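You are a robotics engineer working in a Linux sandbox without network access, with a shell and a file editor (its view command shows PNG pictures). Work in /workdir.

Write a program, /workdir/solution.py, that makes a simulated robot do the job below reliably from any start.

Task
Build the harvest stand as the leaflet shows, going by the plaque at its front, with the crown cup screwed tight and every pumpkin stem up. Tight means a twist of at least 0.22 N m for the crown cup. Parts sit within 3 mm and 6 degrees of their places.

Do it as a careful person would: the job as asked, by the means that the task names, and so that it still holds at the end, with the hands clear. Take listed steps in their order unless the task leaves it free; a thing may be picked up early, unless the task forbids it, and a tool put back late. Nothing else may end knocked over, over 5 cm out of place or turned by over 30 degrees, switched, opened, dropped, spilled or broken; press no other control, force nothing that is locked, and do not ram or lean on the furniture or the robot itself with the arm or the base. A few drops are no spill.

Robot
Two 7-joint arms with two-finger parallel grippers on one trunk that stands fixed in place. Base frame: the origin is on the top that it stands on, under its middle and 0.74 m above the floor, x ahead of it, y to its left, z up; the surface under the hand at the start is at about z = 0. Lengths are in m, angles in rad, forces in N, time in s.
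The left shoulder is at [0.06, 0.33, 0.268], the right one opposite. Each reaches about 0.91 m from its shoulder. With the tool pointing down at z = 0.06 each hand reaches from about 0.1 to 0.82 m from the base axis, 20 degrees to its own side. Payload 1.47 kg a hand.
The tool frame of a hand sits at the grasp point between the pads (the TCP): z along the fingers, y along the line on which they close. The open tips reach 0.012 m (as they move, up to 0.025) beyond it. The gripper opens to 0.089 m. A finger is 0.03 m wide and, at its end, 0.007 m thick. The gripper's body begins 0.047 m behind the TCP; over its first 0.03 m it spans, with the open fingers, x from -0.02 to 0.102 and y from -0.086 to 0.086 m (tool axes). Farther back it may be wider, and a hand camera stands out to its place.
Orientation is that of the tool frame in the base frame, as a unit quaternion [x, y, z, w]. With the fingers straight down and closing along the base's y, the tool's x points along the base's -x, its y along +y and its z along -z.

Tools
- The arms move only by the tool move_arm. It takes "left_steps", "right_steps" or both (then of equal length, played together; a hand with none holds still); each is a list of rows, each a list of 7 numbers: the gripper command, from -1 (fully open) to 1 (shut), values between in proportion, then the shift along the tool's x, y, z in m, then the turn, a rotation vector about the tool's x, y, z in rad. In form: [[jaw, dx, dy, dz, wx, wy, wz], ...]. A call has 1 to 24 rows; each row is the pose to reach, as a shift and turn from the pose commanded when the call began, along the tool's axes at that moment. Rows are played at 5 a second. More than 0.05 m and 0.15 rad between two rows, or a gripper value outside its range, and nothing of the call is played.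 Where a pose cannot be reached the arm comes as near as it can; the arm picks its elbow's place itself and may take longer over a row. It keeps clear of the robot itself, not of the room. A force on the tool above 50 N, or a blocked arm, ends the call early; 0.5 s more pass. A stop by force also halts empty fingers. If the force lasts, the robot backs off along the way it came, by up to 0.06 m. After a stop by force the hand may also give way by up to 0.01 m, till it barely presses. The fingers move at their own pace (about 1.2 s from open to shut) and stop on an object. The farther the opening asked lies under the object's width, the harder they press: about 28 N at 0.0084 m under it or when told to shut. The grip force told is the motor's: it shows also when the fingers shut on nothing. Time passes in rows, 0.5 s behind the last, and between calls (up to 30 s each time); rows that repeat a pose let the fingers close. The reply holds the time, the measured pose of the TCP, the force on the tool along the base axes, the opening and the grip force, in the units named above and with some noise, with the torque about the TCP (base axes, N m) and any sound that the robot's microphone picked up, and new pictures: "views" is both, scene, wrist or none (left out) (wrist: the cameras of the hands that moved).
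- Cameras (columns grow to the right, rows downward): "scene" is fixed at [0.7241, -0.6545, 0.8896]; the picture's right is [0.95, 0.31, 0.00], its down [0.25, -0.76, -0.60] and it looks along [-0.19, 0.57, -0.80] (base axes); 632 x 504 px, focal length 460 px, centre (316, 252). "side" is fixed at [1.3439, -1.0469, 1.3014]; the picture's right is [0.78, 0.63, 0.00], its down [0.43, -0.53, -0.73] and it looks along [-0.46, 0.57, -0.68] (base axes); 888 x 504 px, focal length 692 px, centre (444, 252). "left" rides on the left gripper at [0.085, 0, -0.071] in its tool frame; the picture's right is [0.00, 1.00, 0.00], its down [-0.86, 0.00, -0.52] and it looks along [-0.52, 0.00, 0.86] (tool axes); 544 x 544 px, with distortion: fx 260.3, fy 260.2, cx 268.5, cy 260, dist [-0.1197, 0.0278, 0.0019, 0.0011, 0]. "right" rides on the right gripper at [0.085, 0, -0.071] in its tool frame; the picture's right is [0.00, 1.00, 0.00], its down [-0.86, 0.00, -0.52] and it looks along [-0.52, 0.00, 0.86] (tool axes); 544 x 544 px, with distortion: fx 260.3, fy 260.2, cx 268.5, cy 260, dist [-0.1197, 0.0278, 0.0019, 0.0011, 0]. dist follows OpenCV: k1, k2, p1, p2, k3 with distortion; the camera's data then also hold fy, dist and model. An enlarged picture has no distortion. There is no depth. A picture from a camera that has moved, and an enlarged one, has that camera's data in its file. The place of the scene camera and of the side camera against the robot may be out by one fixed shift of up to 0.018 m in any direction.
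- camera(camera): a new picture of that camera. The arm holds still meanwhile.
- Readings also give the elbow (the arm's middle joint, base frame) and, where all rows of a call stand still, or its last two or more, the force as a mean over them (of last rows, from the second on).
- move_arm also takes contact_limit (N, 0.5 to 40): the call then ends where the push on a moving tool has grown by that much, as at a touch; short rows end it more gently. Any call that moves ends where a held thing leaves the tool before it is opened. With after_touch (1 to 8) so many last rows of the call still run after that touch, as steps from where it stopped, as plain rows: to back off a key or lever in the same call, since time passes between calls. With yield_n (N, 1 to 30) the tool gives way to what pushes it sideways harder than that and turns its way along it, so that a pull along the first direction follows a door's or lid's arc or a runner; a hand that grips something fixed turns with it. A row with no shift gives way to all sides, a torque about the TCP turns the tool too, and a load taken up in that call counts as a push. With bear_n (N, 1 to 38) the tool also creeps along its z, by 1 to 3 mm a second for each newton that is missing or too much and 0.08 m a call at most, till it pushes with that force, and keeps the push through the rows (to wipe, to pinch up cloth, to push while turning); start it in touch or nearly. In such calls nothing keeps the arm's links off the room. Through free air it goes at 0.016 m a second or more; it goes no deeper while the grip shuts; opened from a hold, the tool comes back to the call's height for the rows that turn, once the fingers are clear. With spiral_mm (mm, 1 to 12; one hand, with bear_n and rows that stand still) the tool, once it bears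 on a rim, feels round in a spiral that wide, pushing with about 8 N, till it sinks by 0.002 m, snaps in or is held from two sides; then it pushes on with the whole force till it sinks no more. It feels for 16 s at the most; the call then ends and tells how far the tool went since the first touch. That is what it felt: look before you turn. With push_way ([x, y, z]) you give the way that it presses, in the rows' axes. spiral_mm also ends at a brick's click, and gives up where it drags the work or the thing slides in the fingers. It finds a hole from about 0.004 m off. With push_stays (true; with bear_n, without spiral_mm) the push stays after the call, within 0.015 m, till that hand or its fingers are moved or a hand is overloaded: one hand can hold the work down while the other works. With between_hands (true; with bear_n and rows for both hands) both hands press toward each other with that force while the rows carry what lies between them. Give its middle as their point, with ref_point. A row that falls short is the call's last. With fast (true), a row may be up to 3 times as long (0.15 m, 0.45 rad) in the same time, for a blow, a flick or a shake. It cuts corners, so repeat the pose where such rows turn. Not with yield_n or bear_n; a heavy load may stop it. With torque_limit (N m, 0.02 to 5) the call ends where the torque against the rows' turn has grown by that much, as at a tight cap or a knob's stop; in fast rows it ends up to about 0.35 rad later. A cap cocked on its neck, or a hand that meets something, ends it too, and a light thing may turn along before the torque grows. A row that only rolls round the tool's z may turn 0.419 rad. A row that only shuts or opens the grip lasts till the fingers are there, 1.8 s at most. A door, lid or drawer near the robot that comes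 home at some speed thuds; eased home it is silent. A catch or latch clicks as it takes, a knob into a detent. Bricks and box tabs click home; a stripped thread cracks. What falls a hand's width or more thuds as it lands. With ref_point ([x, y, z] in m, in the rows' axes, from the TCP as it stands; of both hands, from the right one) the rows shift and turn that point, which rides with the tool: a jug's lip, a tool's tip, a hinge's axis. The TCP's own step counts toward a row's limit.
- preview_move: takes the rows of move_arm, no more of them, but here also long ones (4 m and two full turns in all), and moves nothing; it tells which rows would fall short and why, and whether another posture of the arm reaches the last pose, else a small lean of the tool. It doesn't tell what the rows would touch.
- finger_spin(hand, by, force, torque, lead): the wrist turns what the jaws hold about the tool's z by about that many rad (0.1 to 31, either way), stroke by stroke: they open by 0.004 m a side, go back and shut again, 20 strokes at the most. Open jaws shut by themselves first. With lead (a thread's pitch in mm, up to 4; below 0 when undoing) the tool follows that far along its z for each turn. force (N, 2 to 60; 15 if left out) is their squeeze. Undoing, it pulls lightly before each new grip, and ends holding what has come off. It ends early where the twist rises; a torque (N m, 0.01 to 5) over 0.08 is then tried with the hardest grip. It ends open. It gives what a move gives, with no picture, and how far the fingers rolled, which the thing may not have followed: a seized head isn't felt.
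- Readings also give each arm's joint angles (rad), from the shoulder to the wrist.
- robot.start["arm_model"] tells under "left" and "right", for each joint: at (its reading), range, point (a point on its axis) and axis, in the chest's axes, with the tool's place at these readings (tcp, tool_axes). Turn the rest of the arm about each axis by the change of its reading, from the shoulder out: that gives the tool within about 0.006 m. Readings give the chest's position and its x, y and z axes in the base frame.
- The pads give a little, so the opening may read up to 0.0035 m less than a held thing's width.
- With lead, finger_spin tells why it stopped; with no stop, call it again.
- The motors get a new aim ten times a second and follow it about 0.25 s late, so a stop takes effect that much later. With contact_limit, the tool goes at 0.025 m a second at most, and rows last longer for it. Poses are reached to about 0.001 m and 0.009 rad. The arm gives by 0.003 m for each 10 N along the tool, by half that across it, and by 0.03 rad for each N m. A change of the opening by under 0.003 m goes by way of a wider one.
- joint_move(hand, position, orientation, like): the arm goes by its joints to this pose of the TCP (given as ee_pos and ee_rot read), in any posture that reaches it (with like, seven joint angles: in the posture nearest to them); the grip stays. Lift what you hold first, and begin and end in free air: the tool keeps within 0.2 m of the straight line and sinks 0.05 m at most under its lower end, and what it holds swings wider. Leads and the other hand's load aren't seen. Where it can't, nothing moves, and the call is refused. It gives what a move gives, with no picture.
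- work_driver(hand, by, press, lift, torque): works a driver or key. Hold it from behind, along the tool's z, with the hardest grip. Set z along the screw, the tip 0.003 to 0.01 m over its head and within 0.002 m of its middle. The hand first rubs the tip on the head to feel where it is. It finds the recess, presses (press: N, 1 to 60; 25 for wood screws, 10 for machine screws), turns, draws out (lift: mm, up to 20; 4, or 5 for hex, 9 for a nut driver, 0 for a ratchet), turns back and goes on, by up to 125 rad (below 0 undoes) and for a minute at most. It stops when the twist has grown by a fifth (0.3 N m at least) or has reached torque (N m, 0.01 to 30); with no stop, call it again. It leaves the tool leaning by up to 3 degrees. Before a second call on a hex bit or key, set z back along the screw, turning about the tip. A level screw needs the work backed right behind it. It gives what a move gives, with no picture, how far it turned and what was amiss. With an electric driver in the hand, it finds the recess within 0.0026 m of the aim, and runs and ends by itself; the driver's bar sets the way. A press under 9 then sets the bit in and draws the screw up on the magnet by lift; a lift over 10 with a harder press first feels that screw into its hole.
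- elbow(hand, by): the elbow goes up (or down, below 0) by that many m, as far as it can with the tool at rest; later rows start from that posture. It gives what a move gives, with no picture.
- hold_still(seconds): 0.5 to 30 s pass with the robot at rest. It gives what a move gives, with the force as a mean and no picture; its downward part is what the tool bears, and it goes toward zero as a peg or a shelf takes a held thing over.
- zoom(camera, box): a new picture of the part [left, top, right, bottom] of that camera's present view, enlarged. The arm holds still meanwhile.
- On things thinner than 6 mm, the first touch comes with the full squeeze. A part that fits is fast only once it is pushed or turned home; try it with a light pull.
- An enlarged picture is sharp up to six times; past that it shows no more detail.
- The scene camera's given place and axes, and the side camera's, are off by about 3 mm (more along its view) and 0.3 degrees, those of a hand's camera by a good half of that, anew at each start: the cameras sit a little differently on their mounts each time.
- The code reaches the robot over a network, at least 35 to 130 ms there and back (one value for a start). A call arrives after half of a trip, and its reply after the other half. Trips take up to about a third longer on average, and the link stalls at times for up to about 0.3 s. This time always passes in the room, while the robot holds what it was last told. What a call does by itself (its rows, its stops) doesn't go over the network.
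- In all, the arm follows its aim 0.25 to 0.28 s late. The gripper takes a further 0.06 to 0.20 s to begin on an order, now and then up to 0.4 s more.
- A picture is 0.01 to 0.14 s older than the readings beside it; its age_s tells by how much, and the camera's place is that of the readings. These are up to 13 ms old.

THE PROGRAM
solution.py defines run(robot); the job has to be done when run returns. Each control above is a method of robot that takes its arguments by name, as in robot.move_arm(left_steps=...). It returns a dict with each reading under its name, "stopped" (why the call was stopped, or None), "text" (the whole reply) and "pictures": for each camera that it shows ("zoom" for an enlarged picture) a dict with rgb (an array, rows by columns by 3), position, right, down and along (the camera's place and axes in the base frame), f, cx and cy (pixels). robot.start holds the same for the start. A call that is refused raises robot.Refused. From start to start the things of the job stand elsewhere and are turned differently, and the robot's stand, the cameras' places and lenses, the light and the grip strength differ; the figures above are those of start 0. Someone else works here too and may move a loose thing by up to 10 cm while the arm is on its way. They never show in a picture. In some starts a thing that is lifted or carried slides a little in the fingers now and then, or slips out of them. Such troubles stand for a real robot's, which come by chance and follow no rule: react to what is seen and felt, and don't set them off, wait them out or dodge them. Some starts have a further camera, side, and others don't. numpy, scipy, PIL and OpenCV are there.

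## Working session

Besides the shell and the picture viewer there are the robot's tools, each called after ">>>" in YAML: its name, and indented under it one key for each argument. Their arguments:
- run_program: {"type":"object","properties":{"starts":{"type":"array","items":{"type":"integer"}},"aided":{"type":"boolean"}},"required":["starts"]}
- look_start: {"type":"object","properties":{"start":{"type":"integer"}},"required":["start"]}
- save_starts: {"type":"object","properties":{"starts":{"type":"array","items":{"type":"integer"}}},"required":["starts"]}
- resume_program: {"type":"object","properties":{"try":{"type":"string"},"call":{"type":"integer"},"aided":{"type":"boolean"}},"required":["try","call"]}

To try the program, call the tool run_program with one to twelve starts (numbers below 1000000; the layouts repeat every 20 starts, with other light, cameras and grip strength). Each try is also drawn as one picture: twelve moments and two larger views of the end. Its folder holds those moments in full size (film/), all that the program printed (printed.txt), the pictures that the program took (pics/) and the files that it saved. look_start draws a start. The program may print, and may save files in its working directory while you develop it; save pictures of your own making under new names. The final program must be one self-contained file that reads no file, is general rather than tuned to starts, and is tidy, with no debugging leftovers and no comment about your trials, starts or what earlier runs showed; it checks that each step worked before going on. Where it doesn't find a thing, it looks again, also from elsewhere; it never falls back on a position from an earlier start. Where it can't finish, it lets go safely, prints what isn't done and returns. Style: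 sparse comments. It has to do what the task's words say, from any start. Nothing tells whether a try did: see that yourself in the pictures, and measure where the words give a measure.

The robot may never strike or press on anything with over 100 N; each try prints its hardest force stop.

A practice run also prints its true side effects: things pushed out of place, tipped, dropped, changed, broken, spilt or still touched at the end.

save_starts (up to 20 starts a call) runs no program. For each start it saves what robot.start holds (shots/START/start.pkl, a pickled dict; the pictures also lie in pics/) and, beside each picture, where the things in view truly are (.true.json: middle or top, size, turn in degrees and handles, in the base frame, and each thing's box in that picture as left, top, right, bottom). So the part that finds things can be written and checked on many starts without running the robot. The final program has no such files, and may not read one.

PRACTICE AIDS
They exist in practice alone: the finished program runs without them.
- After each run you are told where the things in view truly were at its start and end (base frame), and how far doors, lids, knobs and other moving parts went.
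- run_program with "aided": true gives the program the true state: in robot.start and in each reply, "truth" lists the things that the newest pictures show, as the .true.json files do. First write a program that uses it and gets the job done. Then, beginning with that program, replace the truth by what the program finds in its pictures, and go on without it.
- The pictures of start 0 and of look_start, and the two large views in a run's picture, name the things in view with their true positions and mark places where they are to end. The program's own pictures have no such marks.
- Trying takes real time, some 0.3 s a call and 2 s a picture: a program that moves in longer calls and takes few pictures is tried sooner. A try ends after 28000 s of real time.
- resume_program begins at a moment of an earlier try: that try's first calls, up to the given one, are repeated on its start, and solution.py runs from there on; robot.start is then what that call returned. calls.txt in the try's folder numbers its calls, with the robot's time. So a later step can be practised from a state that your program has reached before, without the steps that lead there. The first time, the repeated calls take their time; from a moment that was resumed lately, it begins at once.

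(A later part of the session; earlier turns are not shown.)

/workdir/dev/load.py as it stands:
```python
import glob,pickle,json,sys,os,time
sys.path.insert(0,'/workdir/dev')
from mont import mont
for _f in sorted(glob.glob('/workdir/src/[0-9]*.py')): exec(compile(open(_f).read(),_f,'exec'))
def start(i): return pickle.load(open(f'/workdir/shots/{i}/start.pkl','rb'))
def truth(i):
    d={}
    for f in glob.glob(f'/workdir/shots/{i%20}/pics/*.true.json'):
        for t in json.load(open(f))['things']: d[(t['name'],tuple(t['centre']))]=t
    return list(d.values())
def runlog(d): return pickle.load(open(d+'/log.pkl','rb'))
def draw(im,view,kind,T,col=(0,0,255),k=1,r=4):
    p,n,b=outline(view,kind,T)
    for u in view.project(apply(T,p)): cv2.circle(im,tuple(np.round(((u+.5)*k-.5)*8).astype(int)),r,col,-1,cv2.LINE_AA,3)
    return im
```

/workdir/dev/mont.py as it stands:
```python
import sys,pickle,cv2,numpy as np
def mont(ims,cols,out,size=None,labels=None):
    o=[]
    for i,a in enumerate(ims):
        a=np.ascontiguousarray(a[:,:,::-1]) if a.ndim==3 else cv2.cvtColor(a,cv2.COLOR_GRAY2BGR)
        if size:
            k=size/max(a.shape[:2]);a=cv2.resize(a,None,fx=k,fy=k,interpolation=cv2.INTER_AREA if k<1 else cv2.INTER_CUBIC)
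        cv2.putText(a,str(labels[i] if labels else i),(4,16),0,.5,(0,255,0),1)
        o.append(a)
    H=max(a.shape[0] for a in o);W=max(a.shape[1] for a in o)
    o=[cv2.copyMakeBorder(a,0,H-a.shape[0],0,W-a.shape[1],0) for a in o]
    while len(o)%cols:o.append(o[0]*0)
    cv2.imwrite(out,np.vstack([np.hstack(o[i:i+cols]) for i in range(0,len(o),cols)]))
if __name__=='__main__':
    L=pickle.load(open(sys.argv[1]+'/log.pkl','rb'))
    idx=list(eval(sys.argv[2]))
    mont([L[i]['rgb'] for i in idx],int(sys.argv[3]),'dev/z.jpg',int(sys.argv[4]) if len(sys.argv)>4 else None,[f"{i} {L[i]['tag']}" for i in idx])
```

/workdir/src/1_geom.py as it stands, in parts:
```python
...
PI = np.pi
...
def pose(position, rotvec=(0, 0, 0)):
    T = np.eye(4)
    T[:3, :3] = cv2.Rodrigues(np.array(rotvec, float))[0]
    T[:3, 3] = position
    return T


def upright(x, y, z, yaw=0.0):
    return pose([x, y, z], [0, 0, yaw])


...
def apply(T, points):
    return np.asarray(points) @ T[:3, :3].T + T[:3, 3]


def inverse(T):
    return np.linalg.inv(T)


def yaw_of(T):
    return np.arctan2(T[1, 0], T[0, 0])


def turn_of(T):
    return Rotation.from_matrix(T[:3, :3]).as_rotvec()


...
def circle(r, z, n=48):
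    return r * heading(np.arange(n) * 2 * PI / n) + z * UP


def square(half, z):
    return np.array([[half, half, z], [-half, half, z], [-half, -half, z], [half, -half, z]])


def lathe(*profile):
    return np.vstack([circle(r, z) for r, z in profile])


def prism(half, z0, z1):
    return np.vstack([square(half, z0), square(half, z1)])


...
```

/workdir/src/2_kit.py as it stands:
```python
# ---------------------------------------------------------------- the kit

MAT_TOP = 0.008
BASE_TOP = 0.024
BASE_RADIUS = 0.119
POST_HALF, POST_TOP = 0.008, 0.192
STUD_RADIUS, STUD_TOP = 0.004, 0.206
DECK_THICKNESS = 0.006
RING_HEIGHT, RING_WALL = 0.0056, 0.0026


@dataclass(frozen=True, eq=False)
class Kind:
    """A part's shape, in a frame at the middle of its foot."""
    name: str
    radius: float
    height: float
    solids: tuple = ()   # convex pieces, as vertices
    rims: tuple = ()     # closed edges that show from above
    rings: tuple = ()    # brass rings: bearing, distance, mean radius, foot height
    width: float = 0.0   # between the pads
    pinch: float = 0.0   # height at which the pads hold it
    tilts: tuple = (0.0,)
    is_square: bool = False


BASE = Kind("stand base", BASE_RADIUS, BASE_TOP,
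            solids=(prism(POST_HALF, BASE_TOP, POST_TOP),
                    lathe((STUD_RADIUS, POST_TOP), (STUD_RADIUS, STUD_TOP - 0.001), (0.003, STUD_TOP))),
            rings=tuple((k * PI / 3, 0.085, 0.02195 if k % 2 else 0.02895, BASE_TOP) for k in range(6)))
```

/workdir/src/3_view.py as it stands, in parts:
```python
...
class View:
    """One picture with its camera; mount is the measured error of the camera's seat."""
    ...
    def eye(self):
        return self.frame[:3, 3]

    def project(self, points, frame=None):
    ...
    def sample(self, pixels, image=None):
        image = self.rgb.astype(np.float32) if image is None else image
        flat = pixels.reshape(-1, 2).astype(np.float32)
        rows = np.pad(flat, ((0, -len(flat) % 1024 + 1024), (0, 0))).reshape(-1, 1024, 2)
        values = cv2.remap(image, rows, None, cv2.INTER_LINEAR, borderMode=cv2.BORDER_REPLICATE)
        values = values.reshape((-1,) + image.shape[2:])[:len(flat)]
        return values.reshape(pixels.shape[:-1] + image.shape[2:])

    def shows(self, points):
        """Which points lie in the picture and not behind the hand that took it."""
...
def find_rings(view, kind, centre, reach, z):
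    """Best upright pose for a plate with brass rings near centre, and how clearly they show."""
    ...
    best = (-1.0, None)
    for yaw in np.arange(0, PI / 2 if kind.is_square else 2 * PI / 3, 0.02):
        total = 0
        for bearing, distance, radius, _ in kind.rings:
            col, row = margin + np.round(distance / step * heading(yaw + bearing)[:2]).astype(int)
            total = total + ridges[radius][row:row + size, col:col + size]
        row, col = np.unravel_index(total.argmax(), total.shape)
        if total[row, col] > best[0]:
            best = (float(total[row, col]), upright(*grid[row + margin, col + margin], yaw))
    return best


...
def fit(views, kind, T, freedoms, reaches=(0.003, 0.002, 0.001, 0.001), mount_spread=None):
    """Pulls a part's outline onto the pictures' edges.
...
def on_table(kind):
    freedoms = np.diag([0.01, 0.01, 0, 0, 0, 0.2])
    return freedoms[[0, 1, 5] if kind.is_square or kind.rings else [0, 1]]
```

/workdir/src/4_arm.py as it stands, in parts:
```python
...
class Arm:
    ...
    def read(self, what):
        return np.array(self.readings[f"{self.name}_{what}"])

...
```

>>> run_program:
  starts: [0,1,17]

```text
start 0: the program ran to its end; ended at 69 s after 40 calls; force stops 0; side effects: none; picture: runs/006_start0/film.png
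truly, at the start (base frame, m): stand base middle [0.475, -0.045, 0.103], turned 90.0 degrees; thumb pot middle [0.586, -0.462, 0.031], turned 94.0 degrees; thyme plug middle [0.497, -0.467, 0.049], turned 94.0 degrees; baby pumpkin middle [0.397, -0.474, 0.029], turned 94.0 degrees; thumb pot middle [0.58, -0.367, 0.031], turned 94.0 degrees; thyme plug middle [0.491, -0.372, 0.049], turned 94.0 degrees; baby pumpkin middle [0.391, -0.379, 0.029], turned 134.0 degrees; thumb pot middle [0.574, -0.272, 0.031], turned 94.0 degrees; thyme plug middle [0.485, -0.277, 0.049], turned 94.0 degrees; baby pumpkin middle [0.385, -0.284, 0.029], turned 174.0 degrees; long spacer middle [0.347, 0.382, 0.056], turned 90.0 degrees; short spacer middle [0.417, 0.382, 0.033], turned 90.0 degrees; round deck middle [0.404, 0.242, 0.02], turned 90.0 degrees; candle cup middle [0.522, 0.157, 0.019], turned 90.0 degrees; beeswax candle middle [0.522, 0.305, 0.031], turned 90.0 degrees; candle cup middle [0.522, 0.232, 0.019], turned 90.0 degrees
truly, at the end (base frame, m): stand base middle [0.475, -0.045, 0.103], turned 90.0 degrees; thumb pot middle [0.586, -0.462, 0.031], turned 94.0 degrees; thyme plug middle [0.497, -0.467, 0.049], turned 94.0 degrees; baby pumpkin middle [0.397, -0.474, 0.029], turned 94.0 degrees; thumb pot middle [0.58, -0.367, 0.031], turned 94.0 degrees; thyme plug middle [0.491, -0.372, 0.049], turned 94.0 degrees; baby pumpkin middle [0.391, -0.379, 0.029], turned 134.0 degrees; thumb pot middle [0.574, -0.272, 0.031], turned 94.0 degrees; thyme plug middle [0.485, -0.277, 0.049], turned 94.0 degrees; baby pumpkin middle [0.385, -0.284, 0.029], turned 174.0 degrees; long spacer middle [0.347, 0.382, 0.056], turned 90.0 degrees; short spacer middle [0.417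, 0.382, 0.033], turned 90.0 degrees; round deck middle [0.404, 0.242, 0.02], turned 90.0 degrees; candle cup middle [0.522, 0.157, 0.019], turned 90.0 degrees; beeswax candle middle [0.522, 0.305, 0.031], turned 90.0 degrees; candle cup middle [0.522, 0.232, 0.019], turned 90.0 degrees
[ 0.757 -0.426 -0.356  2.103 -0.147  1.442 -2.693]
[ 0.798 -0.276 -0.138  2.002 -0.038  1.412 -2.47 ]
[ 0.84   0.323 -0.183  1.4    0.059  1.424 -1.977] -1.94 [ 0.3 -2.5  0.1] [-0.   0.   4.1]
[ 1.025  0.443 -0.41   1.257  0.171  1.473 -0.103] -0.0 [-0.2  0.4  0.2] [2.6 1.2 4.5]
[ 1.318  0.342 -0.737  1.464  0.227  1.429  1.735] 1.89 [-0.7 -0.6  0.6] [5.  3.3 8.6]
BASE [475.72 -44.38] 0.17 0.74 [ -0.13  11.32 -25.69] [-10.    0.9  -2.7]
[ 1.192 -0.25  -0.866  1.766 -0.194  1.539 -0.648]
[ 1.011 -0.199 -0.77   1.752 -0.14   1.536  0.559]
[ 0.695 -0.632 -0.878  1.965 -0.469  1.606  0.454]
[ 0.487  0.117  0.079  1.672 -0.01   1.354 -1.936] -1.94 [-1.5 -1.   1.2] [ 1.9 -0.6  5.6]
[ 0.599  0.206  0.007  1.553  0.003  1.379 -0.007] -0.0 [-0.7  0.3 -0.3] [ 3.2  3.1 -3.2]
[ 0.672  0.075 -0.079  1.721  0.012  1.342  1.88 ] 1.89 [-0.6 -0.   0.6] [-0.8 -4.4 -4.9]
BASE [475.59 -45.92] -0.06 0.76 [  0.02   9.69 -19.13] [-8.1  0.5  2.5]
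[ 0.579 -0.202 -0.532  1.791 -0.106  1.524 -0.937]
[ 0.422 -0.161 -0.443  1.763 -0.07   1.529  0.284]
[ 0.251 -0.428 -0.623  1.986 -0.241  1.511  0.239]
real 52 cpu 1

start 1: the program ran to its end; ended at 72 s after 41 calls; force stops 0; side effects: none; picture: runs/006_start1/film.png
truly, at the start (base frame, m): stand base middle [0.458, -0.035, 0.103], turned 136.0 degrees; thumb pot middle [0.827, -0.27, 0.031], turned 134.0 degrees; thyme plug middle [0.763, -0.332, 0.049], turned 134.0 degrees; baby pumpkin middle [0.691, -0.402, 0.029], turned 134.0 degrees; thumb pot middle [0.761, -0.202, 0.031], turned 134.0 degrees; thyme plug middle [0.697, -0.264, 0.049], turned 134.0 degrees; baby pumpkin middle [0.625, -0.333, 0.029], turned 174.0 degrees; thumb pot middle [0.696, -0.133, 0.031], turned 134.0 degrees; thyme plug middle [0.631, -0.195, 0.049], turned 134.0 degrees; baby pumpkin middle [0.559, -0.265, 0.029], turned -146.0 degrees; long spacer middle [0.06, 0.152, 0.056], turned 135.0 degrees; short spacer middle [0.11, 0.202, 0.033], turned 135.0 degrees; round deck middle [0.199, 0.093, 0.02], turned 135.0 degrees; candle cup middle [0.343, 0.117, 0.019], turned 135.0 degrees; beeswax candle middle [0.238, 0.221, 0.031], turned 135.0 degrees; candle cup middle [0.29, 0.17, 0.019], turned 135.0 degrees
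truly, at the end (base frame, m): stand base middle [0.458, -0.035, 0.103], turned 136.0 degrees; thumb pot middle [0.827, -0.27, 0.031], turned 134.0 degrees; thyme plug middle [0.763, -0.332, 0.049], turned 134.0 degrees; baby pumpkin middle [0.691, -0.402, 0.029], turned 134.0 degrees; thumb pot middle [0.761, -0.202, 0.031], turned 134.0 degrees; thyme plug middle [0.697, -0.264, 0.049], turned 134.0 degrees; baby pumpkin middle [0.625, -0.333, 0.029], turned 174.0 degrees; thumb pot middle [0.696, -0.133, 0.031], turned 134.0 degrees; thyme plug middle [0.631, -0.195, 0.049], turned 134.0 degrees; baby pumpkin middle [0.559, -0.265, 0.029], turned -146.0 degrees; long spacer middle [0.06, 0.152, 0.056], turned 135.0 degrees; short spacer middle [0.11, 0.202, 0.033], turned 135.0 degrees; round deck middle [0.199, 0.093, 0.02], turned 135.0 degrees; candle cup middle [0.343, 0.117, 0.019], turned 135.0 degrees; beeswax candle middle [0.238, 0.221, 0.031], turned 135.0 degrees; candle cup middle [0.29, 0.17, 0.019], turned 135.0 degrees
[ 0.302 -0.339 -0.087  2.061 -0.033  1.415 -2.918]
[ 0.73  -0.354 -0.115  2.07  -0.04   1.424 -2.517]
[ 0.518  0.251  0.215  1.494 -0.054  1.401 -1.906] -1.94 [ 1.9 -1.1 -1.4] [-0.   0.   2.6]
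[ 0.702  0.351  0.049  1.354 -0.016  1.438  0.005] 0.0 [-1.  -0.1  0.5] [-0.7 -1.9  4.9]
[ 0.836  0.213 -0.124  1.545  0.026  1.384  1.866] 1.89 [-0.1  0.3 -0.6] [-1.7 -1.1  7.2]
BASE [459.14 -35.86] 46.18 0.68 [ -0.24   9.19 -22.11] [-7.6  2.3  2. ]
[ 0.876 -0.476 -0.246  2.042 -0.105  1.564  0.469]
[ 0.719 -0.588 -0.23   2.117 -0.129  1.597  0.878]
[ 0.565 -0.562 -0.812  1.979 -0.4    1.569  0.389]
[ 0.463  0.099  0.131  1.693 -0.009  1.353 -1.939] -1.95 [-1.5  0.4  1.4] [1.8 5.7 3.1]
[ 0.571  0.185  0.075  1.585 -0.014  1.374  0.01 ] -0.0 [-0.  -0.6  0.9] [-0.  -0.   0.7]
[0.627 0.058 0.002 1.74  0.    1.346 1.89 ] 1.89 [ 0.  -0.  -0.4] [-1.6  1.2 -0.1]
BASE [458.03 -35.78] 46.46 0.8 [ -0.62  10.98 -21.45] [-1.3  0.8 -6.1]
[ 0.253  0.286  0.019  1.241 -0.005  1.618 -2.286]
[ 0.272  0.422 -0.225  1.269  0.284  1.11  -0.508]
[ 0.108 -0.387 -0.522  1.986 -0.19   1.494  0.185]
real 56 cpu 1

start 17: the program ran to its end; ended at 67 s after 40 calls; force stops 0; side effects: none; picture: runs/006_start17/film.png
truly, at the start (base frame, m): stand base middle [0.437, -0.045, 0.103], turned 136.0 degrees; thumb pot middle [0.796, -0.233, 0.031], turned 139.0 degrees; thyme plug middle [0.737, -0.3, 0.049], turned 139.0 degrees; baby pumpkin middle [0.672, -0.376, 0.029], turned 139.0 degrees; thumb pot middle [0.724, -0.171, 0.031], turned 139.0 degrees; thyme plug middle [0.665, -0.238, 0.049], turned 139.0 degrees; baby pumpkin middle [0.6, -0.314, 0.029], turned 179.0 degrees; thumb pot middle [0.652, -0.108, 0.031], turned 139.0 degrees; thyme plug middle [0.593, -0.176, 0.049], turned 139.0 degrees; baby pumpkin middle [0.528, -0.252, 0.029], turned -141.0 degrees; long spacer middle [0.06, 0.152, 0.056], turned 135.0 degrees; short spacer middle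 [0.11, 0.202, 0.033], turned 135.0 degrees; round deck middle [0.199, 0.093, 0.02], turned 135.0 degrees; candle cup middle [0.343, 0.117, 0.019], turned 135.0 degrees; beeswax candle middle [0.238, 0.221, 0.031], turned 135.0 degrees; candle cup middle [0.29, 0.17, 0.019], turned 135.0 degrees
truly, at the end (base frame, m): stand base middle [0.437, -0.045, 0.103], turned 136.0 degrees; thumb pot middle [0.796, -0.233, 0.031], turned 139.0 degrees; thyme plug middle [0.737, -0.3, 0.049], turned 139.0 degrees; baby pumpkin middle [0.672, -0.376, 0.029], turned 139.0 degrees; thumb pot middle [0.724, -0.171, 0.031], turned 139.0 degrees; thyme plug middle [0.665, -0.238, 0.049], turned 139.0 degrees; baby pumpkin middle [0.6, -0.314, 0.029], turned 179.0 degrees; thumb pot middle [0.652, -0.108, 0.031], turned 139.0 degrees; thyme plug middle [0.593, -0.176, 0.049], turned 139.0 degrees; baby pumpkin middle [0.528, -0.252, 0.029], turned -141.0 degrees; long spacer middle [0.06, 0.152, 0.056], turned 135.0 degrees; short spacer middle [0.11, 0.202, 0.033], turned 135.0 degrees; round deck middle [0.199, 0.093, 0.02], turned 135.0 degrees; candle cup middle [0.343, 0.117, 0.019], turned 135.0 degrees; beeswax candle middle [0.238, 0.221, 0.031], turned 135.0 degrees; candle cup middle [0.29, 0.17, 0.019], turned 135.0 degrees
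[ 3.960e-01 -2.880e-01 -1.000e-02  2.014e+00 -2.000e-03  1.415e+00
 -2.754e+00]
[-0.824 -0.257  0.129  1.908  0.035  1.491  2.436]
[ 0.552  0.218  0.215  1.55  -0.049  1.381 -1.909] -1.94 [ 1.5 -1.2  2.2] [-1.5 -2.4  2. ]
[ 0.719  0.298  0.072  1.431 -0.021  1.403  0.016] -0.0 [ 0.1  0.5 -0.1] [-0.7  8.9 -2.1]
[ 0.838  0.166 -0.075  1.604  0.014  1.37   1.881] 1.89 [-0.8 -0.9 -0.8] [-2.3 -3.8  2.8]
BASE [436.8  -44.34] 46.09 0.9 [ -1.03  10.69 -27.35] [-7.3  1.1  0.8]
[ 0.899 -0.524 -0.211  2.08  -0.108  1.574  0.524]
[ 0.62  -0.632 -0.262  2.142 -0.147  1.613  1.007]
[ 0.588 -0.562 -0.824  1.969 -0.405  1.576  0.393]
[ 0.325  0.019  0.279  1.78  -0.005  1.344 -1.941] -1.95 [-0.6  1.1 -2.1] [2.5 1.3 4.4]
[ 0.4    0.115  0.269  1.672 -0.028  1.361  0.017] 0.0 [ 1.2 -0.2 -0.4] [ 3.2 -3.1 -4.3]
[ 0.41  -0.021  0.229  1.831  0.009  1.33   1.88 ] 1.89 [-0.9  0.   0.2] [ 0.5 -2.8 -4.5]
BASE [437.63 -44.71] 45.93 0.86 [ -0.62  12.4  -19.57] [-4.9 -2.1  1.7]
[ 0.089  0.281  0.255  1.262 -0.072  1.604 -1.972]
[ 0.077  0.276  0.005  1.354  0.079  1.333 -0.429]
[-0.225 -0.333 -0.269  1.986 -0.082  1.482  0.079]
real 53 cpu 1
```

```bash
cd /workdir; sed -i 's/upright(\*grid\[row + margin, col + margin\], yaw)/upright(*grid[row + margin, col + margin, :2], z, yaw)/' src/3_view.py; ls runs/006_start0/pics | head -40 | tr '\n' ' '; head -12 runs/006_start0/calls.txt | tr '\n' ';'
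cat >> dev/load.py <<'E'
def replies(d):
    L=runlog(d);files=sorted(glob.glob(d+'/pics/*.png'),key=lambda f:int(os.path.basename(f).split('_')[0]))
    nums=sorted({int(os.path.basename(f).split('_')[0]) for f in files});k=0
    for n,a,r in L:
        if isinstance(r,dict) and r['pictures']:
            for c,p in r['pictures'].items(): p['file']=f'{d}/pics/{nums[k]:03d}_{c}.png' if k<len(nums) else None
            k+=1
    return L
def fill(r):
    r=dict(r);r['pictures']={c:dict(p,rgb=np.ascontiguousarray(cv2.imread(p['file'])[:,:,::-1])) for c,p in r['pictures'].items()};return r
def views(d):
    s={};out=[]
    for i,(n,a,r) in enumerate(replies(d)):
        if not isinstance(r,dict):continue
        s.update(r)
        if n in('zoom','camera'):
            h=a['camera'];p=list(fill(r)['pictures'].values())[0]
            v=View(p,None,pose(s[h+'_ee_pos'],Rotation.from_quat(s[h+'_ee_rot']).as_rotvec()),s[h+'_finger_gap']) if h in('left','right') else View(p)
            v.hand=h;v.call=i;v.zoom=n=='zoom';out.append(v)
    return out
E
cat > dev/a.py <<'E'
from load import *
MS=np.array([0.003, 0.003, 0.004, 0.004, 0.004, 0.004])
ims=[]
for i in (0,1,17):
    V=views(f'runs/006_start{i}')
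    for h in('left','right'):
        W=[v for v in V if v.hand==h]
        sc,B0=find_rings(W[0],BASE,[.45,0],.1,0)
        for k in range(3):
            for v in W:v.mount=np.eye(4)
            B,m=fit(W[:3],BASE,B0@upright(0,0,0,k*2*PI/3),on_table(BASE),(.006,.004,.003,.002,.001,.001,.001),MS);M=W[0].mount
            print(i,h,np.round(B[:2,3]*1000,2),round(np.degrees(yaw_of(B)),2),round(m,2),np.round(M[:3,3]*1000,2),np.round(turn_of(M)*1000,1),[np.round((fit([v],BASE,B,on_table(BASE))[0]-B)[:2,3]*1000,1).tolist() for v in W[:3]])
        if i<17: ims+=[W[3].rgb,W[5].rgb,W[6].rgb]
print([ (n,list(r.keys())) for n,a,r in runlog('runs/006_start0') if n in('zoom','camera')][2:4])
for v in V[:7]: print(np.round((inverse(v.tool)@v.nominal)[:3,3]*1000,1),np.round(turn_of(inverse(v.tool)@v.nominal)*1000,1))
mont(ims,4,'dev/z.jpg',480)
E
python3 dev/a.py
```

```text
000_left.json 000_left.png 000_right.json 000_right.png 000_scene.json 000_scene.png 000_side.json 000_side.png 011_zoom.json 011_zoom.png 015_zoom.json 015_zoom.png 019_zoom.json 019_zoom.png 023_left.json 023_left.png 024_zoom.json 024_zoom.png 027_left.json 027_left.png 028_zoom.json 028_zoom.png 033_zoom.json 033_zoom.png 037_zoom.json 037_zoom.png 041_zoom.json 041_zoom.png 045_right.json 045_right.png 046_zoom.json 046_zoom.png 049_right.json 049_right.png 050_zoom.json 050_zoom.png 1 1.8 s move_arm;2 3.4 s joint_move;3 4.3 s move_arm;4 5.1 s joint_move;5 8.8 s move_arm;6 12.2 s move_arm;7 13.7 s move_arm;8 16.3 s move_arm;9 16.4 s zoom;10 20.3 s move_arm;11 21.5 s move_arm;12 21.7 s zoom;0 left [475.69 -44.34] 0.23 0.79 [ 0.51 -0.26 -2.33] [-4.  -0.1 -4.5] [[-0.0, 0.0], [0.0, -0.0], [-0.0, -0.0]]
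0 left [475.73 -44.36] 120.19 0.71 [ 0.09  1.46 -1.77] [ 0.7  0.7 -3.5] [[-0.0, -0.0], [-0.0, 0.0], [0.0, -0.0]]
0 left [475.71 -44.32] -119.68 0.72 [ 0.78  1.37 -1.73] [ 0.4 -0.3 -6.3] [[-0.0, 0.0], [0.0, 0.0], [-0.0, -0.0]]
0 right [475.55 -45.86] -0.15 0.78 [ 0.18 -3.95  3.76] [-7.5 -0.2  3.8] [[-0.0, 0.1], [-0.1, -0.1], [0.1, 0.0]]
0 right [475.41 -45.87] 119.61 0.68 [-1.53 -0.96  4.49] [0.6 2.7 9.7] [[-0.0, -0.0], [0.0, -0.0], [-0.0, 0.0]]
0 right [475.52 -45.82] -120.56 0.74 [ 1.1  -0.18  4.81] [ 2.9 -4.7  9.6] [[-0.1, 0.1], [-0.1, -0.1], [0.1, 0.1]]
1 left [459.16 -35.91] 46.19 0.67 [-0.38 -3.09  1.03] [-3.5  2.7  2. ] [[-0.0, -0.1], [-0.2, 0.3], [0.0, 0.0]]
1 left [459.31 -35.88] 166.33 0.57 [-2.22 -0.05  2.16] [5.1 7.3 2.1] [[-0.1, -0.1], [-0.1, 0.3], [0.1, -0.1]]
1 left [459.21 -35.9 ] -74.0 0.52 [4.65 0.17 2.32] [  5.7 -10.1  -0.9] [[-0.0, -0.2], [-0.2, 0.3], [0.3, -0.0]]
1 right [457.98 -35.78] 46.38 0.8 [-0.47 -2.46  1.58] [-0.3  0.1 -5. ] [[0.0, -0.0], [-0.0, 0.0], [0.0, -0.0]]
1 right [457.96 -35.8 ] 166.39 0.68 [-1.08 -1.55  1.83] [ 2.2  1.4 -4.2] [[0.0, -0.0], [0.0, 0.1], [-0.0, -0.0]]
1 right [458.  -35.8] -73.49 0.64 [ 3.7  -1.38  2.04] [  2.8  -9.5 -11.7] [[0.0, -0.0], [-0.0, 0.0], [-0.0, -0.0]]
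17 left [436.84 -44.46] 46.17 0.87 [-1.19 -1.68 -4.18] [-3.4  1.8 -0.5] [[-0.0, -0.0], [-0.0, 0.0], [0.0, -0.0]]
17 left [436.84 -44.43] 166.16 0.75 [-2.87 -0.1  -3.71] [0.9 5.6 1.7] [[0.0, 0.0], [0.0, -0.0], [-0.0, -0.0]]
17 left [436.83 -44.47] -73.92 0.73 [ 1.52 -0.44 -3.77] [-0.  -5.  -2.2] [[-0.0, -0.0], [-0.0, 0.0], [0.0, 0.0]]
17 right [437.54 -44.7 ] 45.94 0.83 [-0.67  1.62  3.97] [ 3.6 -1.9  1.7] [[-0.0, 0.0], [-0.0, -0.1], [0.1, 0.0]]
17 right [437.57 -44.69] 166.02 0.72 [-0.7   1.71  4.13] [ 3.9 -1.5  0.5] [[-0.0, 0.0], [-0.0, -0.1], [0.0, -0.0]]
17 right [437.59 -44.7 ] -73.91 0.65 [4.3  1.61 4.28] [  3.8 -13.3  -6.5] [[-0.0, 0.1], [-0.0, -0.1], [0.1, 0.0]]
[('zoom', ['stopped', 'text', '2.41 times; it has an f, cx and cy of its own', 'pictures']), ('camera', ['stopped', 'text', 'taken', 'pictures'])]
[ 85.2   0.9 -71.2] [-424.1 -424.8 1528.9]
[ 84.3  -0.  -70.8] [-426.4 -424.7 1529. ]
[ 85.4  -0.5 -71. ] [-424.7 -427.  1528.7]
[ 84.3  -0.5 -70.9] [-428.5 -425.3 1530. ]
[ 84.3  -0.5 -70.8] [-428.5 -425.4 1529.9]
[ 85.1  -1.  -70.8] [-427.3 -425.5 1528.6]
[ 85.1  -1.  -70.8] [-427.2 -425.6 1528.7]
```

View /workdir/dev/z.jpg

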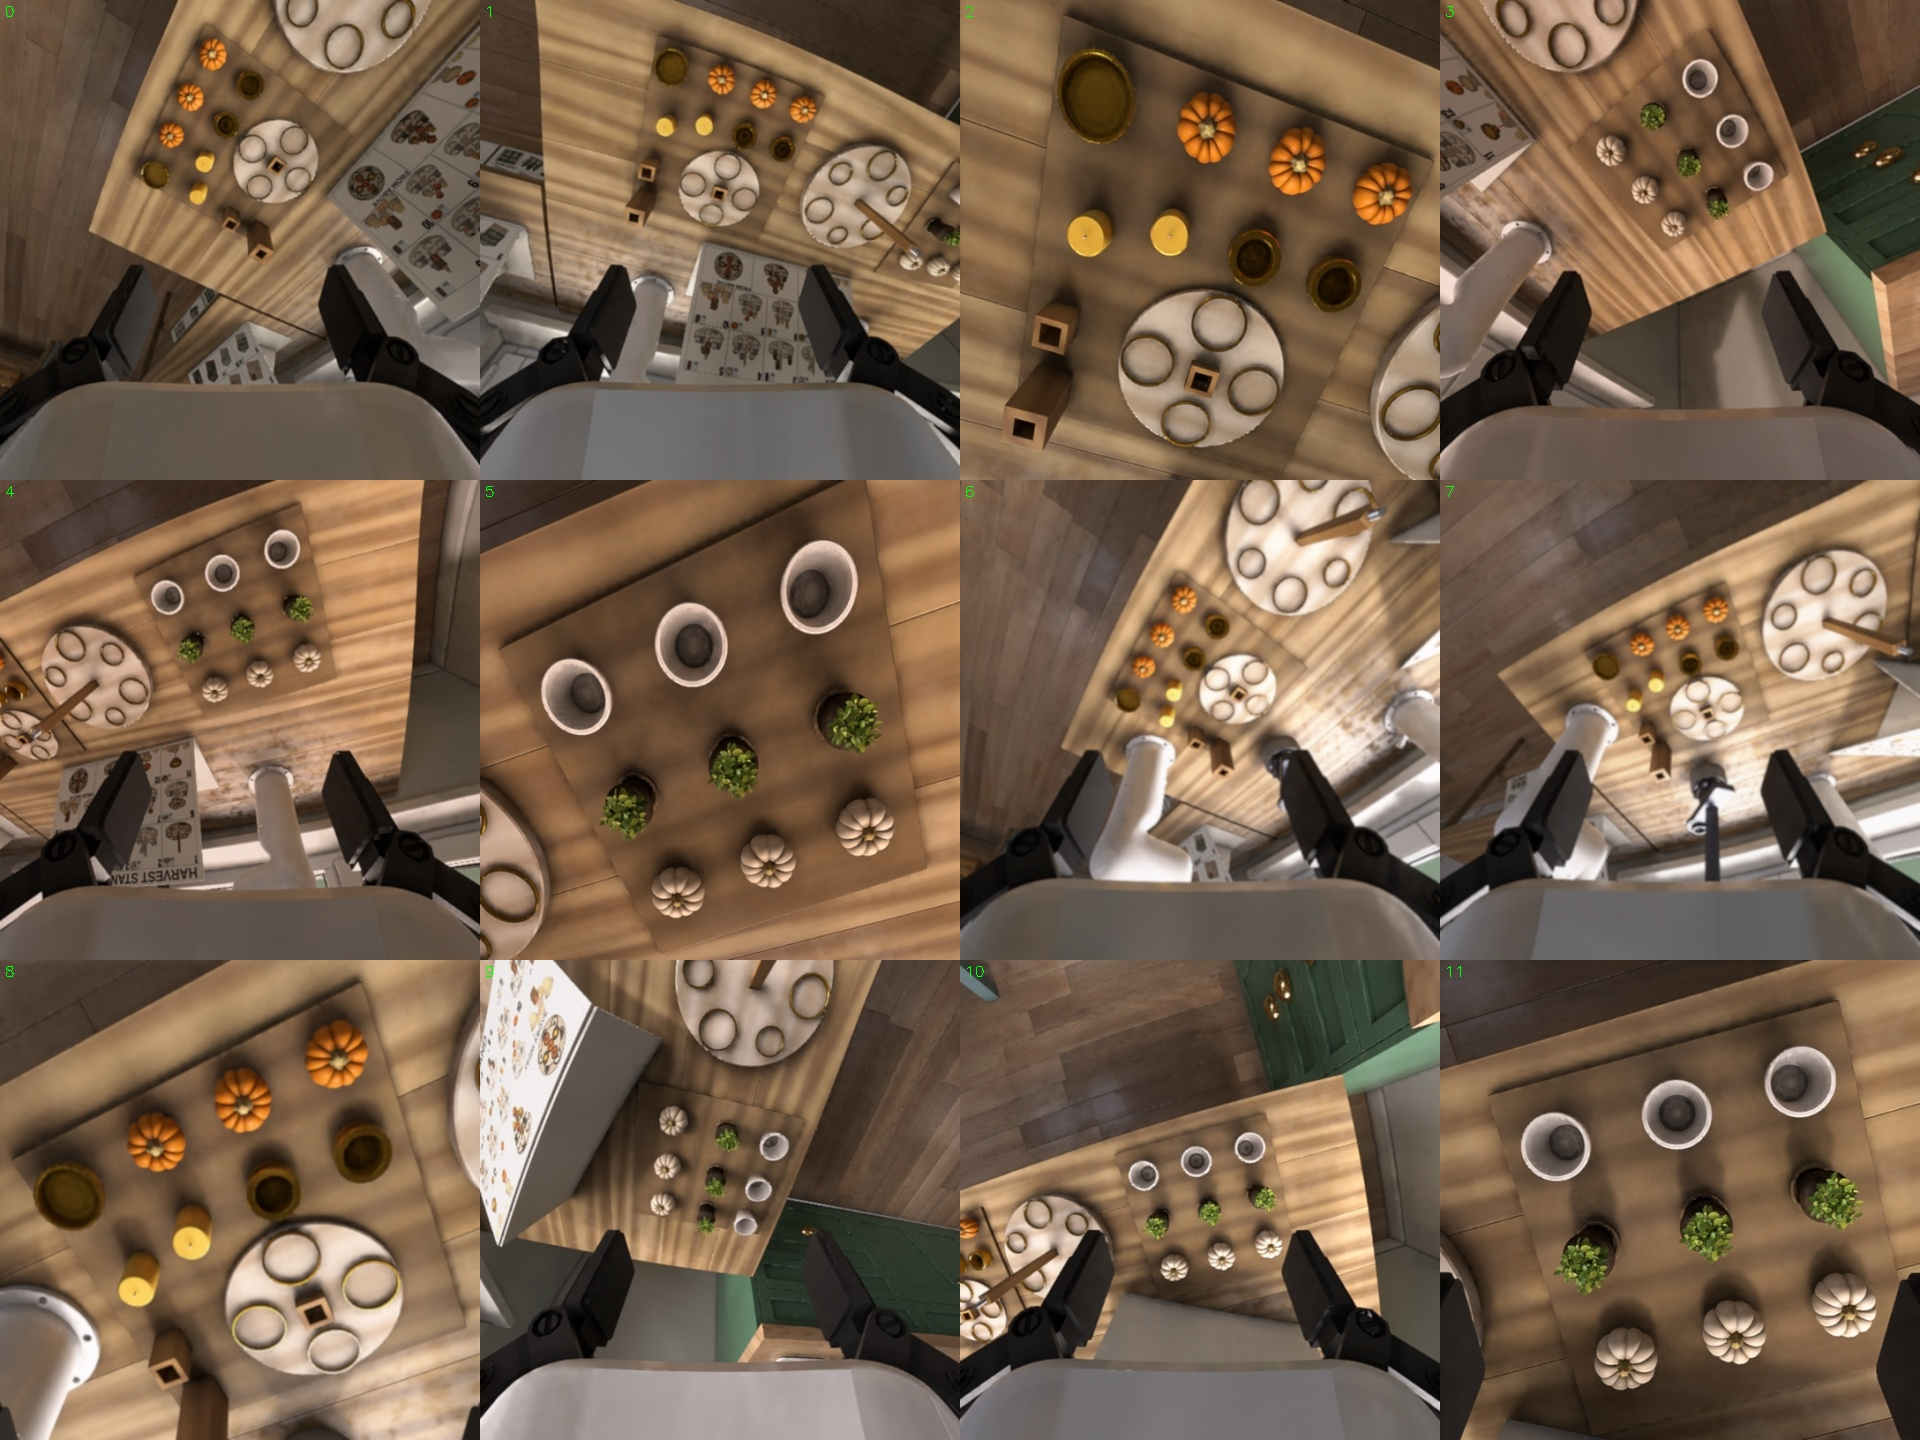

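```bash
cd /workdir; python3 - <<'E'
s=open('src/2_kit.py').read().rstrip()
s+='''
LEANS = (0.0, -0.13, -0.26, 0.17, 0.33, 0.48)
POT = Kind("thumb pot", 0.026, 0.046,
           solids=(lathe((0.0175, 0), (0.0241, 0.0375)), lathe((0.026, 0.0375), (0.026, 0.0455))),
           rims=(circle(0.0225, 0.046),), width=0.052, pinch=0.040, tilts=LEANS)
PLUG = Kind("thyme plug", 0.021, 0.081,
            solids=(lathe((0.0145, 0), (0.0203, 0.035), (0.017, 0.0375)),),
            width=0.0406, pinch=0.042, tilts=LEANS)
WHITE = Kind("white pumpkin", 0.026, 0.043,
             solids=(lathe((0.014, 0), (0.022, 0.006), (0.0255, 0.018), (0.0235, 0.030), (0.017, 0.037)),),
             width=0.051, pinch=0.022, tilts=LEANS)
LONG = Kind("long spacer", 0.0255, 0.095, solids=(prism(0.018, 0, 0.095),),
            rims=(square(0.018, 0.095), square(0.0089, 0.095)),
            width=0.036, pinch=0.088, tilts=(0.65,), is_square=True)
DECK = Kind("round deck", 0.082, 0.012, solids=(prism(0.014, DECK_THICKNESS, 0.024),),
            rims=(square(0.014, 0.024), square(0.0089, 0.024)),
            rings=tuple((k * PI / 2, 0.055, 0.025, DECK_THICKNESS) for k in range(4)),
            width=0.028, pinch=0.028, tilts=(0.5,), is_square=True)
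CUP = Kind("candle cup", 0.0225, 0.022, solids=(lathe((0.0225, 0), (0.0225, 0.0215)),),
           rims=(circle(0.0168, 0.0215),), width=0.045, pinch=0.020, tilts=LEANS)
CANDLE = Kind("candle", 0.015, 0.046, solids=(lathe((0.015, 0), (0.015, 0.0455)),),
              rims=(circle(0.0147, 0.0457),), width=0.030, pinch=0.038, tilts=LEANS)
ORANGE = Kind("orange pumpkin", 0.023, 0.040,
              solids=(lathe((0.012, 0), (0.019, 0.005), (0.022, 0.016), (0.0205, 0.026), (0.015, 0.032)),),
              width=0.044, pinch=0.021, tilts=LEANS)
SHORT = Kind("short spacer", 0.020, 0.050, solids=(prism(0.014, 0, 0.05),),
             rims=(square(0.014, 0.05), square(0.0089, 0.05)),
             width=0.028, pinch=0.044, tilts=(0.0, 0.25), is_square=True)
CROWN = Kind("crown cup", 0.028, 0.031,
             solids=(lathe((0.0133, 0), (0.0133, 0.015)), lathe((0.026, 0.015), (0.0275, 0.017), (0.0275, 0.031))),
             rims=(circle(0.0247, 0.031),), width=0.055, pinch=0.026)
KIT = {DECK: 1, POT: 3, PLUG: 3, WHITE: 3, ORANGE: 3, CANDLE: 2, CROWN: 1, CUP: 2, LONG: 1, SHORT: 1}


'''
open('src/2_kit.py','w').write(s)
E
cat >> dev/load.py <<'E'
NAMES={'thumb pot':POT,'thyme plug':PLUG,'baby pumpkin':WHITE,'long spacer':LONG,'short spacer':SHORT,'round deck':DECK,'candle cup':CUP,'beeswax candle':CANDLE,'stand base':BASE}
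def parts(i):
    o=[(NAMES[t['name']],upright(*t['centre'][:2],t['foot_top_z'][0],np.radians(t['yaw']-90))) for t in truth(i)]
    D=[T for k,T in o if k is DECK][0]
    for k,x,y in((CANDLE,.504,.361),(ORANGE,.593,.14),(ORANGE,.593,.215),(ORANGE,.593,.29),(CROWN,.593,.372)): o.append((k,D@upright(x-.407,y-.225,0)))
    return o
def sview(s,c): return Arm(type('R',(),{'start':s}),s,c).lens if c in('left','right') else View(s['pictures'][c])
E
cat > dev/a.py <<'E'
from load import *
MS=np.array([0.003, 0.003, 0.004, 0.004, 0.004, 0.004])
for i in (0,17):
    W=[v for v in views(f'runs/006_start{i}') if v.hand=='left']
    P=parts(i);fit(W[:3],BASE,[T for k,T in P if k is BASE][0],on_table(BASE),(.006,.004,.003,.002,.001,.001,.001),MS)
    for v in W:v.mount=W[0].mount
    for k,T in P:
        if k in(POT,PLUG,WHITE,BASE):continue
        A,m=fit([W[4],W[6]],k,T,np.diag([.01,.01,.01,0,0,.1]),(.008,.005,.003,.002,.001,.001))
        print(k.name,np.round((inverse(T)@A)[:3,3]*1000,1),round(m,2),end='; ')
    print()
import collections
C=collections.defaultdict(list)
for i in range(20):
    s=start(i);P=parts(i)
    for c in('left','right'):
        v=sview(s,c)
        for k,T in P:
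            pts={POT:circle(.024,.045,12),PLUG:circle(.008,.07,12),BASE:circle(.04,.024,12),DECK:circle(.022,.006,12),LONG:circle(.014,.095,12),SHORT:circle(.012,.05,12),CUP:circle(.019,.02,12)}.get(k,circle(k.radius*.6,k.height*.7,12))
            for n,p in((k.name,pts),)+((('mat',circle(.045,0,12)),) if k is WHITE else ()):
                q=apply(T,p)
                if v.shows(q).all():
                    g=np.median(v.sample(v.project(q)),0)+8;C[n].append([np.log(g[0]/g[1]),np.log(g[1]/g[2]),g[1]/100])
for n,a in C.items(): print(n,len(a),*np.round(np.percentile(a,[0,5,50,95,100],axis=0).T,2))
E
python3 dev/a.py
```

```text
long spacer [-0.9  0.1 -1.8] 0.91; short spacer [-0.6  0.3 -1.7] 0.95; round deck [-0.  -0.1 -1.8] 0.78; candle cup [ 1.3  0.4 -2.9] 0.61; candle [-0.4  0.9 -3.3] 0.65; candle cup [ 1.   0.4 -3.4] 0.55; candle [  0.4 -10.3  -2.5] 0.73; orange pumpkin [ 8.3 -4.9 -4.8] 0.67; orange pumpkin [ 8.1 -6.1 -4.5] 0.62; orange pumpkin [  0.9   2.5 -33.2] 0.26; crown cup [  1.1  -2.8 -14.4] 0.52; 
long spacer [-0.6  0.8 -0.1] 0.93; short spacer [-1.3  0.7 -0.4] 0.97; round deck [-0.5  1.  -0.7] 0.63; candle cup [-1.1  0.7 -2.4] 0.48; candle [-0.3  0.9 -1.3] 0.78; candle cup [-1.3  1.1 -2.2] 0.63; candle [  0.8 -10.3  -1.2] 0.75; orange pumpkin [ 7.5 -4.3 -1.9] 0.66; orange pumpkin [ 7.2 -5.5 -2.6] 0.56; orange pumpkin [ 6.7 -7.5 -2.6] 0.61; crown cup [-0.6 -8.2 -4.4] 0.55; 
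stand base 39 [0.03 0.05 0.11 0.16 0.23] [-0.01  0.02  0.09  0.14  0.16] [1.23 1.29 1.47 1.84 2.06]
long spacer 18 [0.24 0.26 0.31 0.34 0.36] [0.26 0.29 0.37 0.42 0.44] [0.82 0.85 1.01 1.22 1.36]
short spacer 18 [0.23 0.23 0.28 0.33 0.34] [0.25 0.26 0.35 0.38 0.41] [0.81 0.82 0.94 1.13 1.31]
round deck 31 [0.1  0.12 0.15 0.22 0.29] [0.07 0.1  0.16 0.25 0.27] [0.85 0.85 1.02 1.36 1.44]
candle cup 75 [0.13 0.16 0.25 0.35 0.44] [0.47 0.55 0.75 1.03 1.1 ] [0.47 0.58 0.96 1.61 1.81]
candle 55 [0.18 0.21 0.25 0.3  0.35] [0.53 0.71 0.83 0.94 0.98] [0.99 1.23 1.56 1.92 2.01]
orange pumpkin 107 [0.18 0.27 0.48 0.58 0.71] [0.35 0.42 0.69 0.99 1.07] [0.56 0.65 0.85 1.06 1.22]
thumb pot 55 [-0.02  0.01  0.08  0.16  0.25] [-0.05 -0.03  0.05  0.1   0.17] [1.04 1.18 1.59 1.9  2.02]
thyme plug 64 [-0.19 -0.15 -0.09 -0.    0.03] [0.55 0.58 0.77 0.88 0.96] [0.69 0.73 0.88 1.02 1.13]
white pumpkin 60 [0.04 0.06 0.12 0.19 0.22] [0.03 0.05 0.13 0.18 0.31] [1.17 1.27 1.67 2.   2.03]
mat 56 [0.13 0.15 0.23 0.27 0.33] [0.17 0.19 0.28 0.35 0.39] [0.51 0.63 0.84 1.01 1.17]
crown cup 23 [0.1  0.15 0.25 0.34 0.35] [0.58 0.59 0.79 1.   1.02] [0.42 0.47 0.89 1.78 2.04]
```

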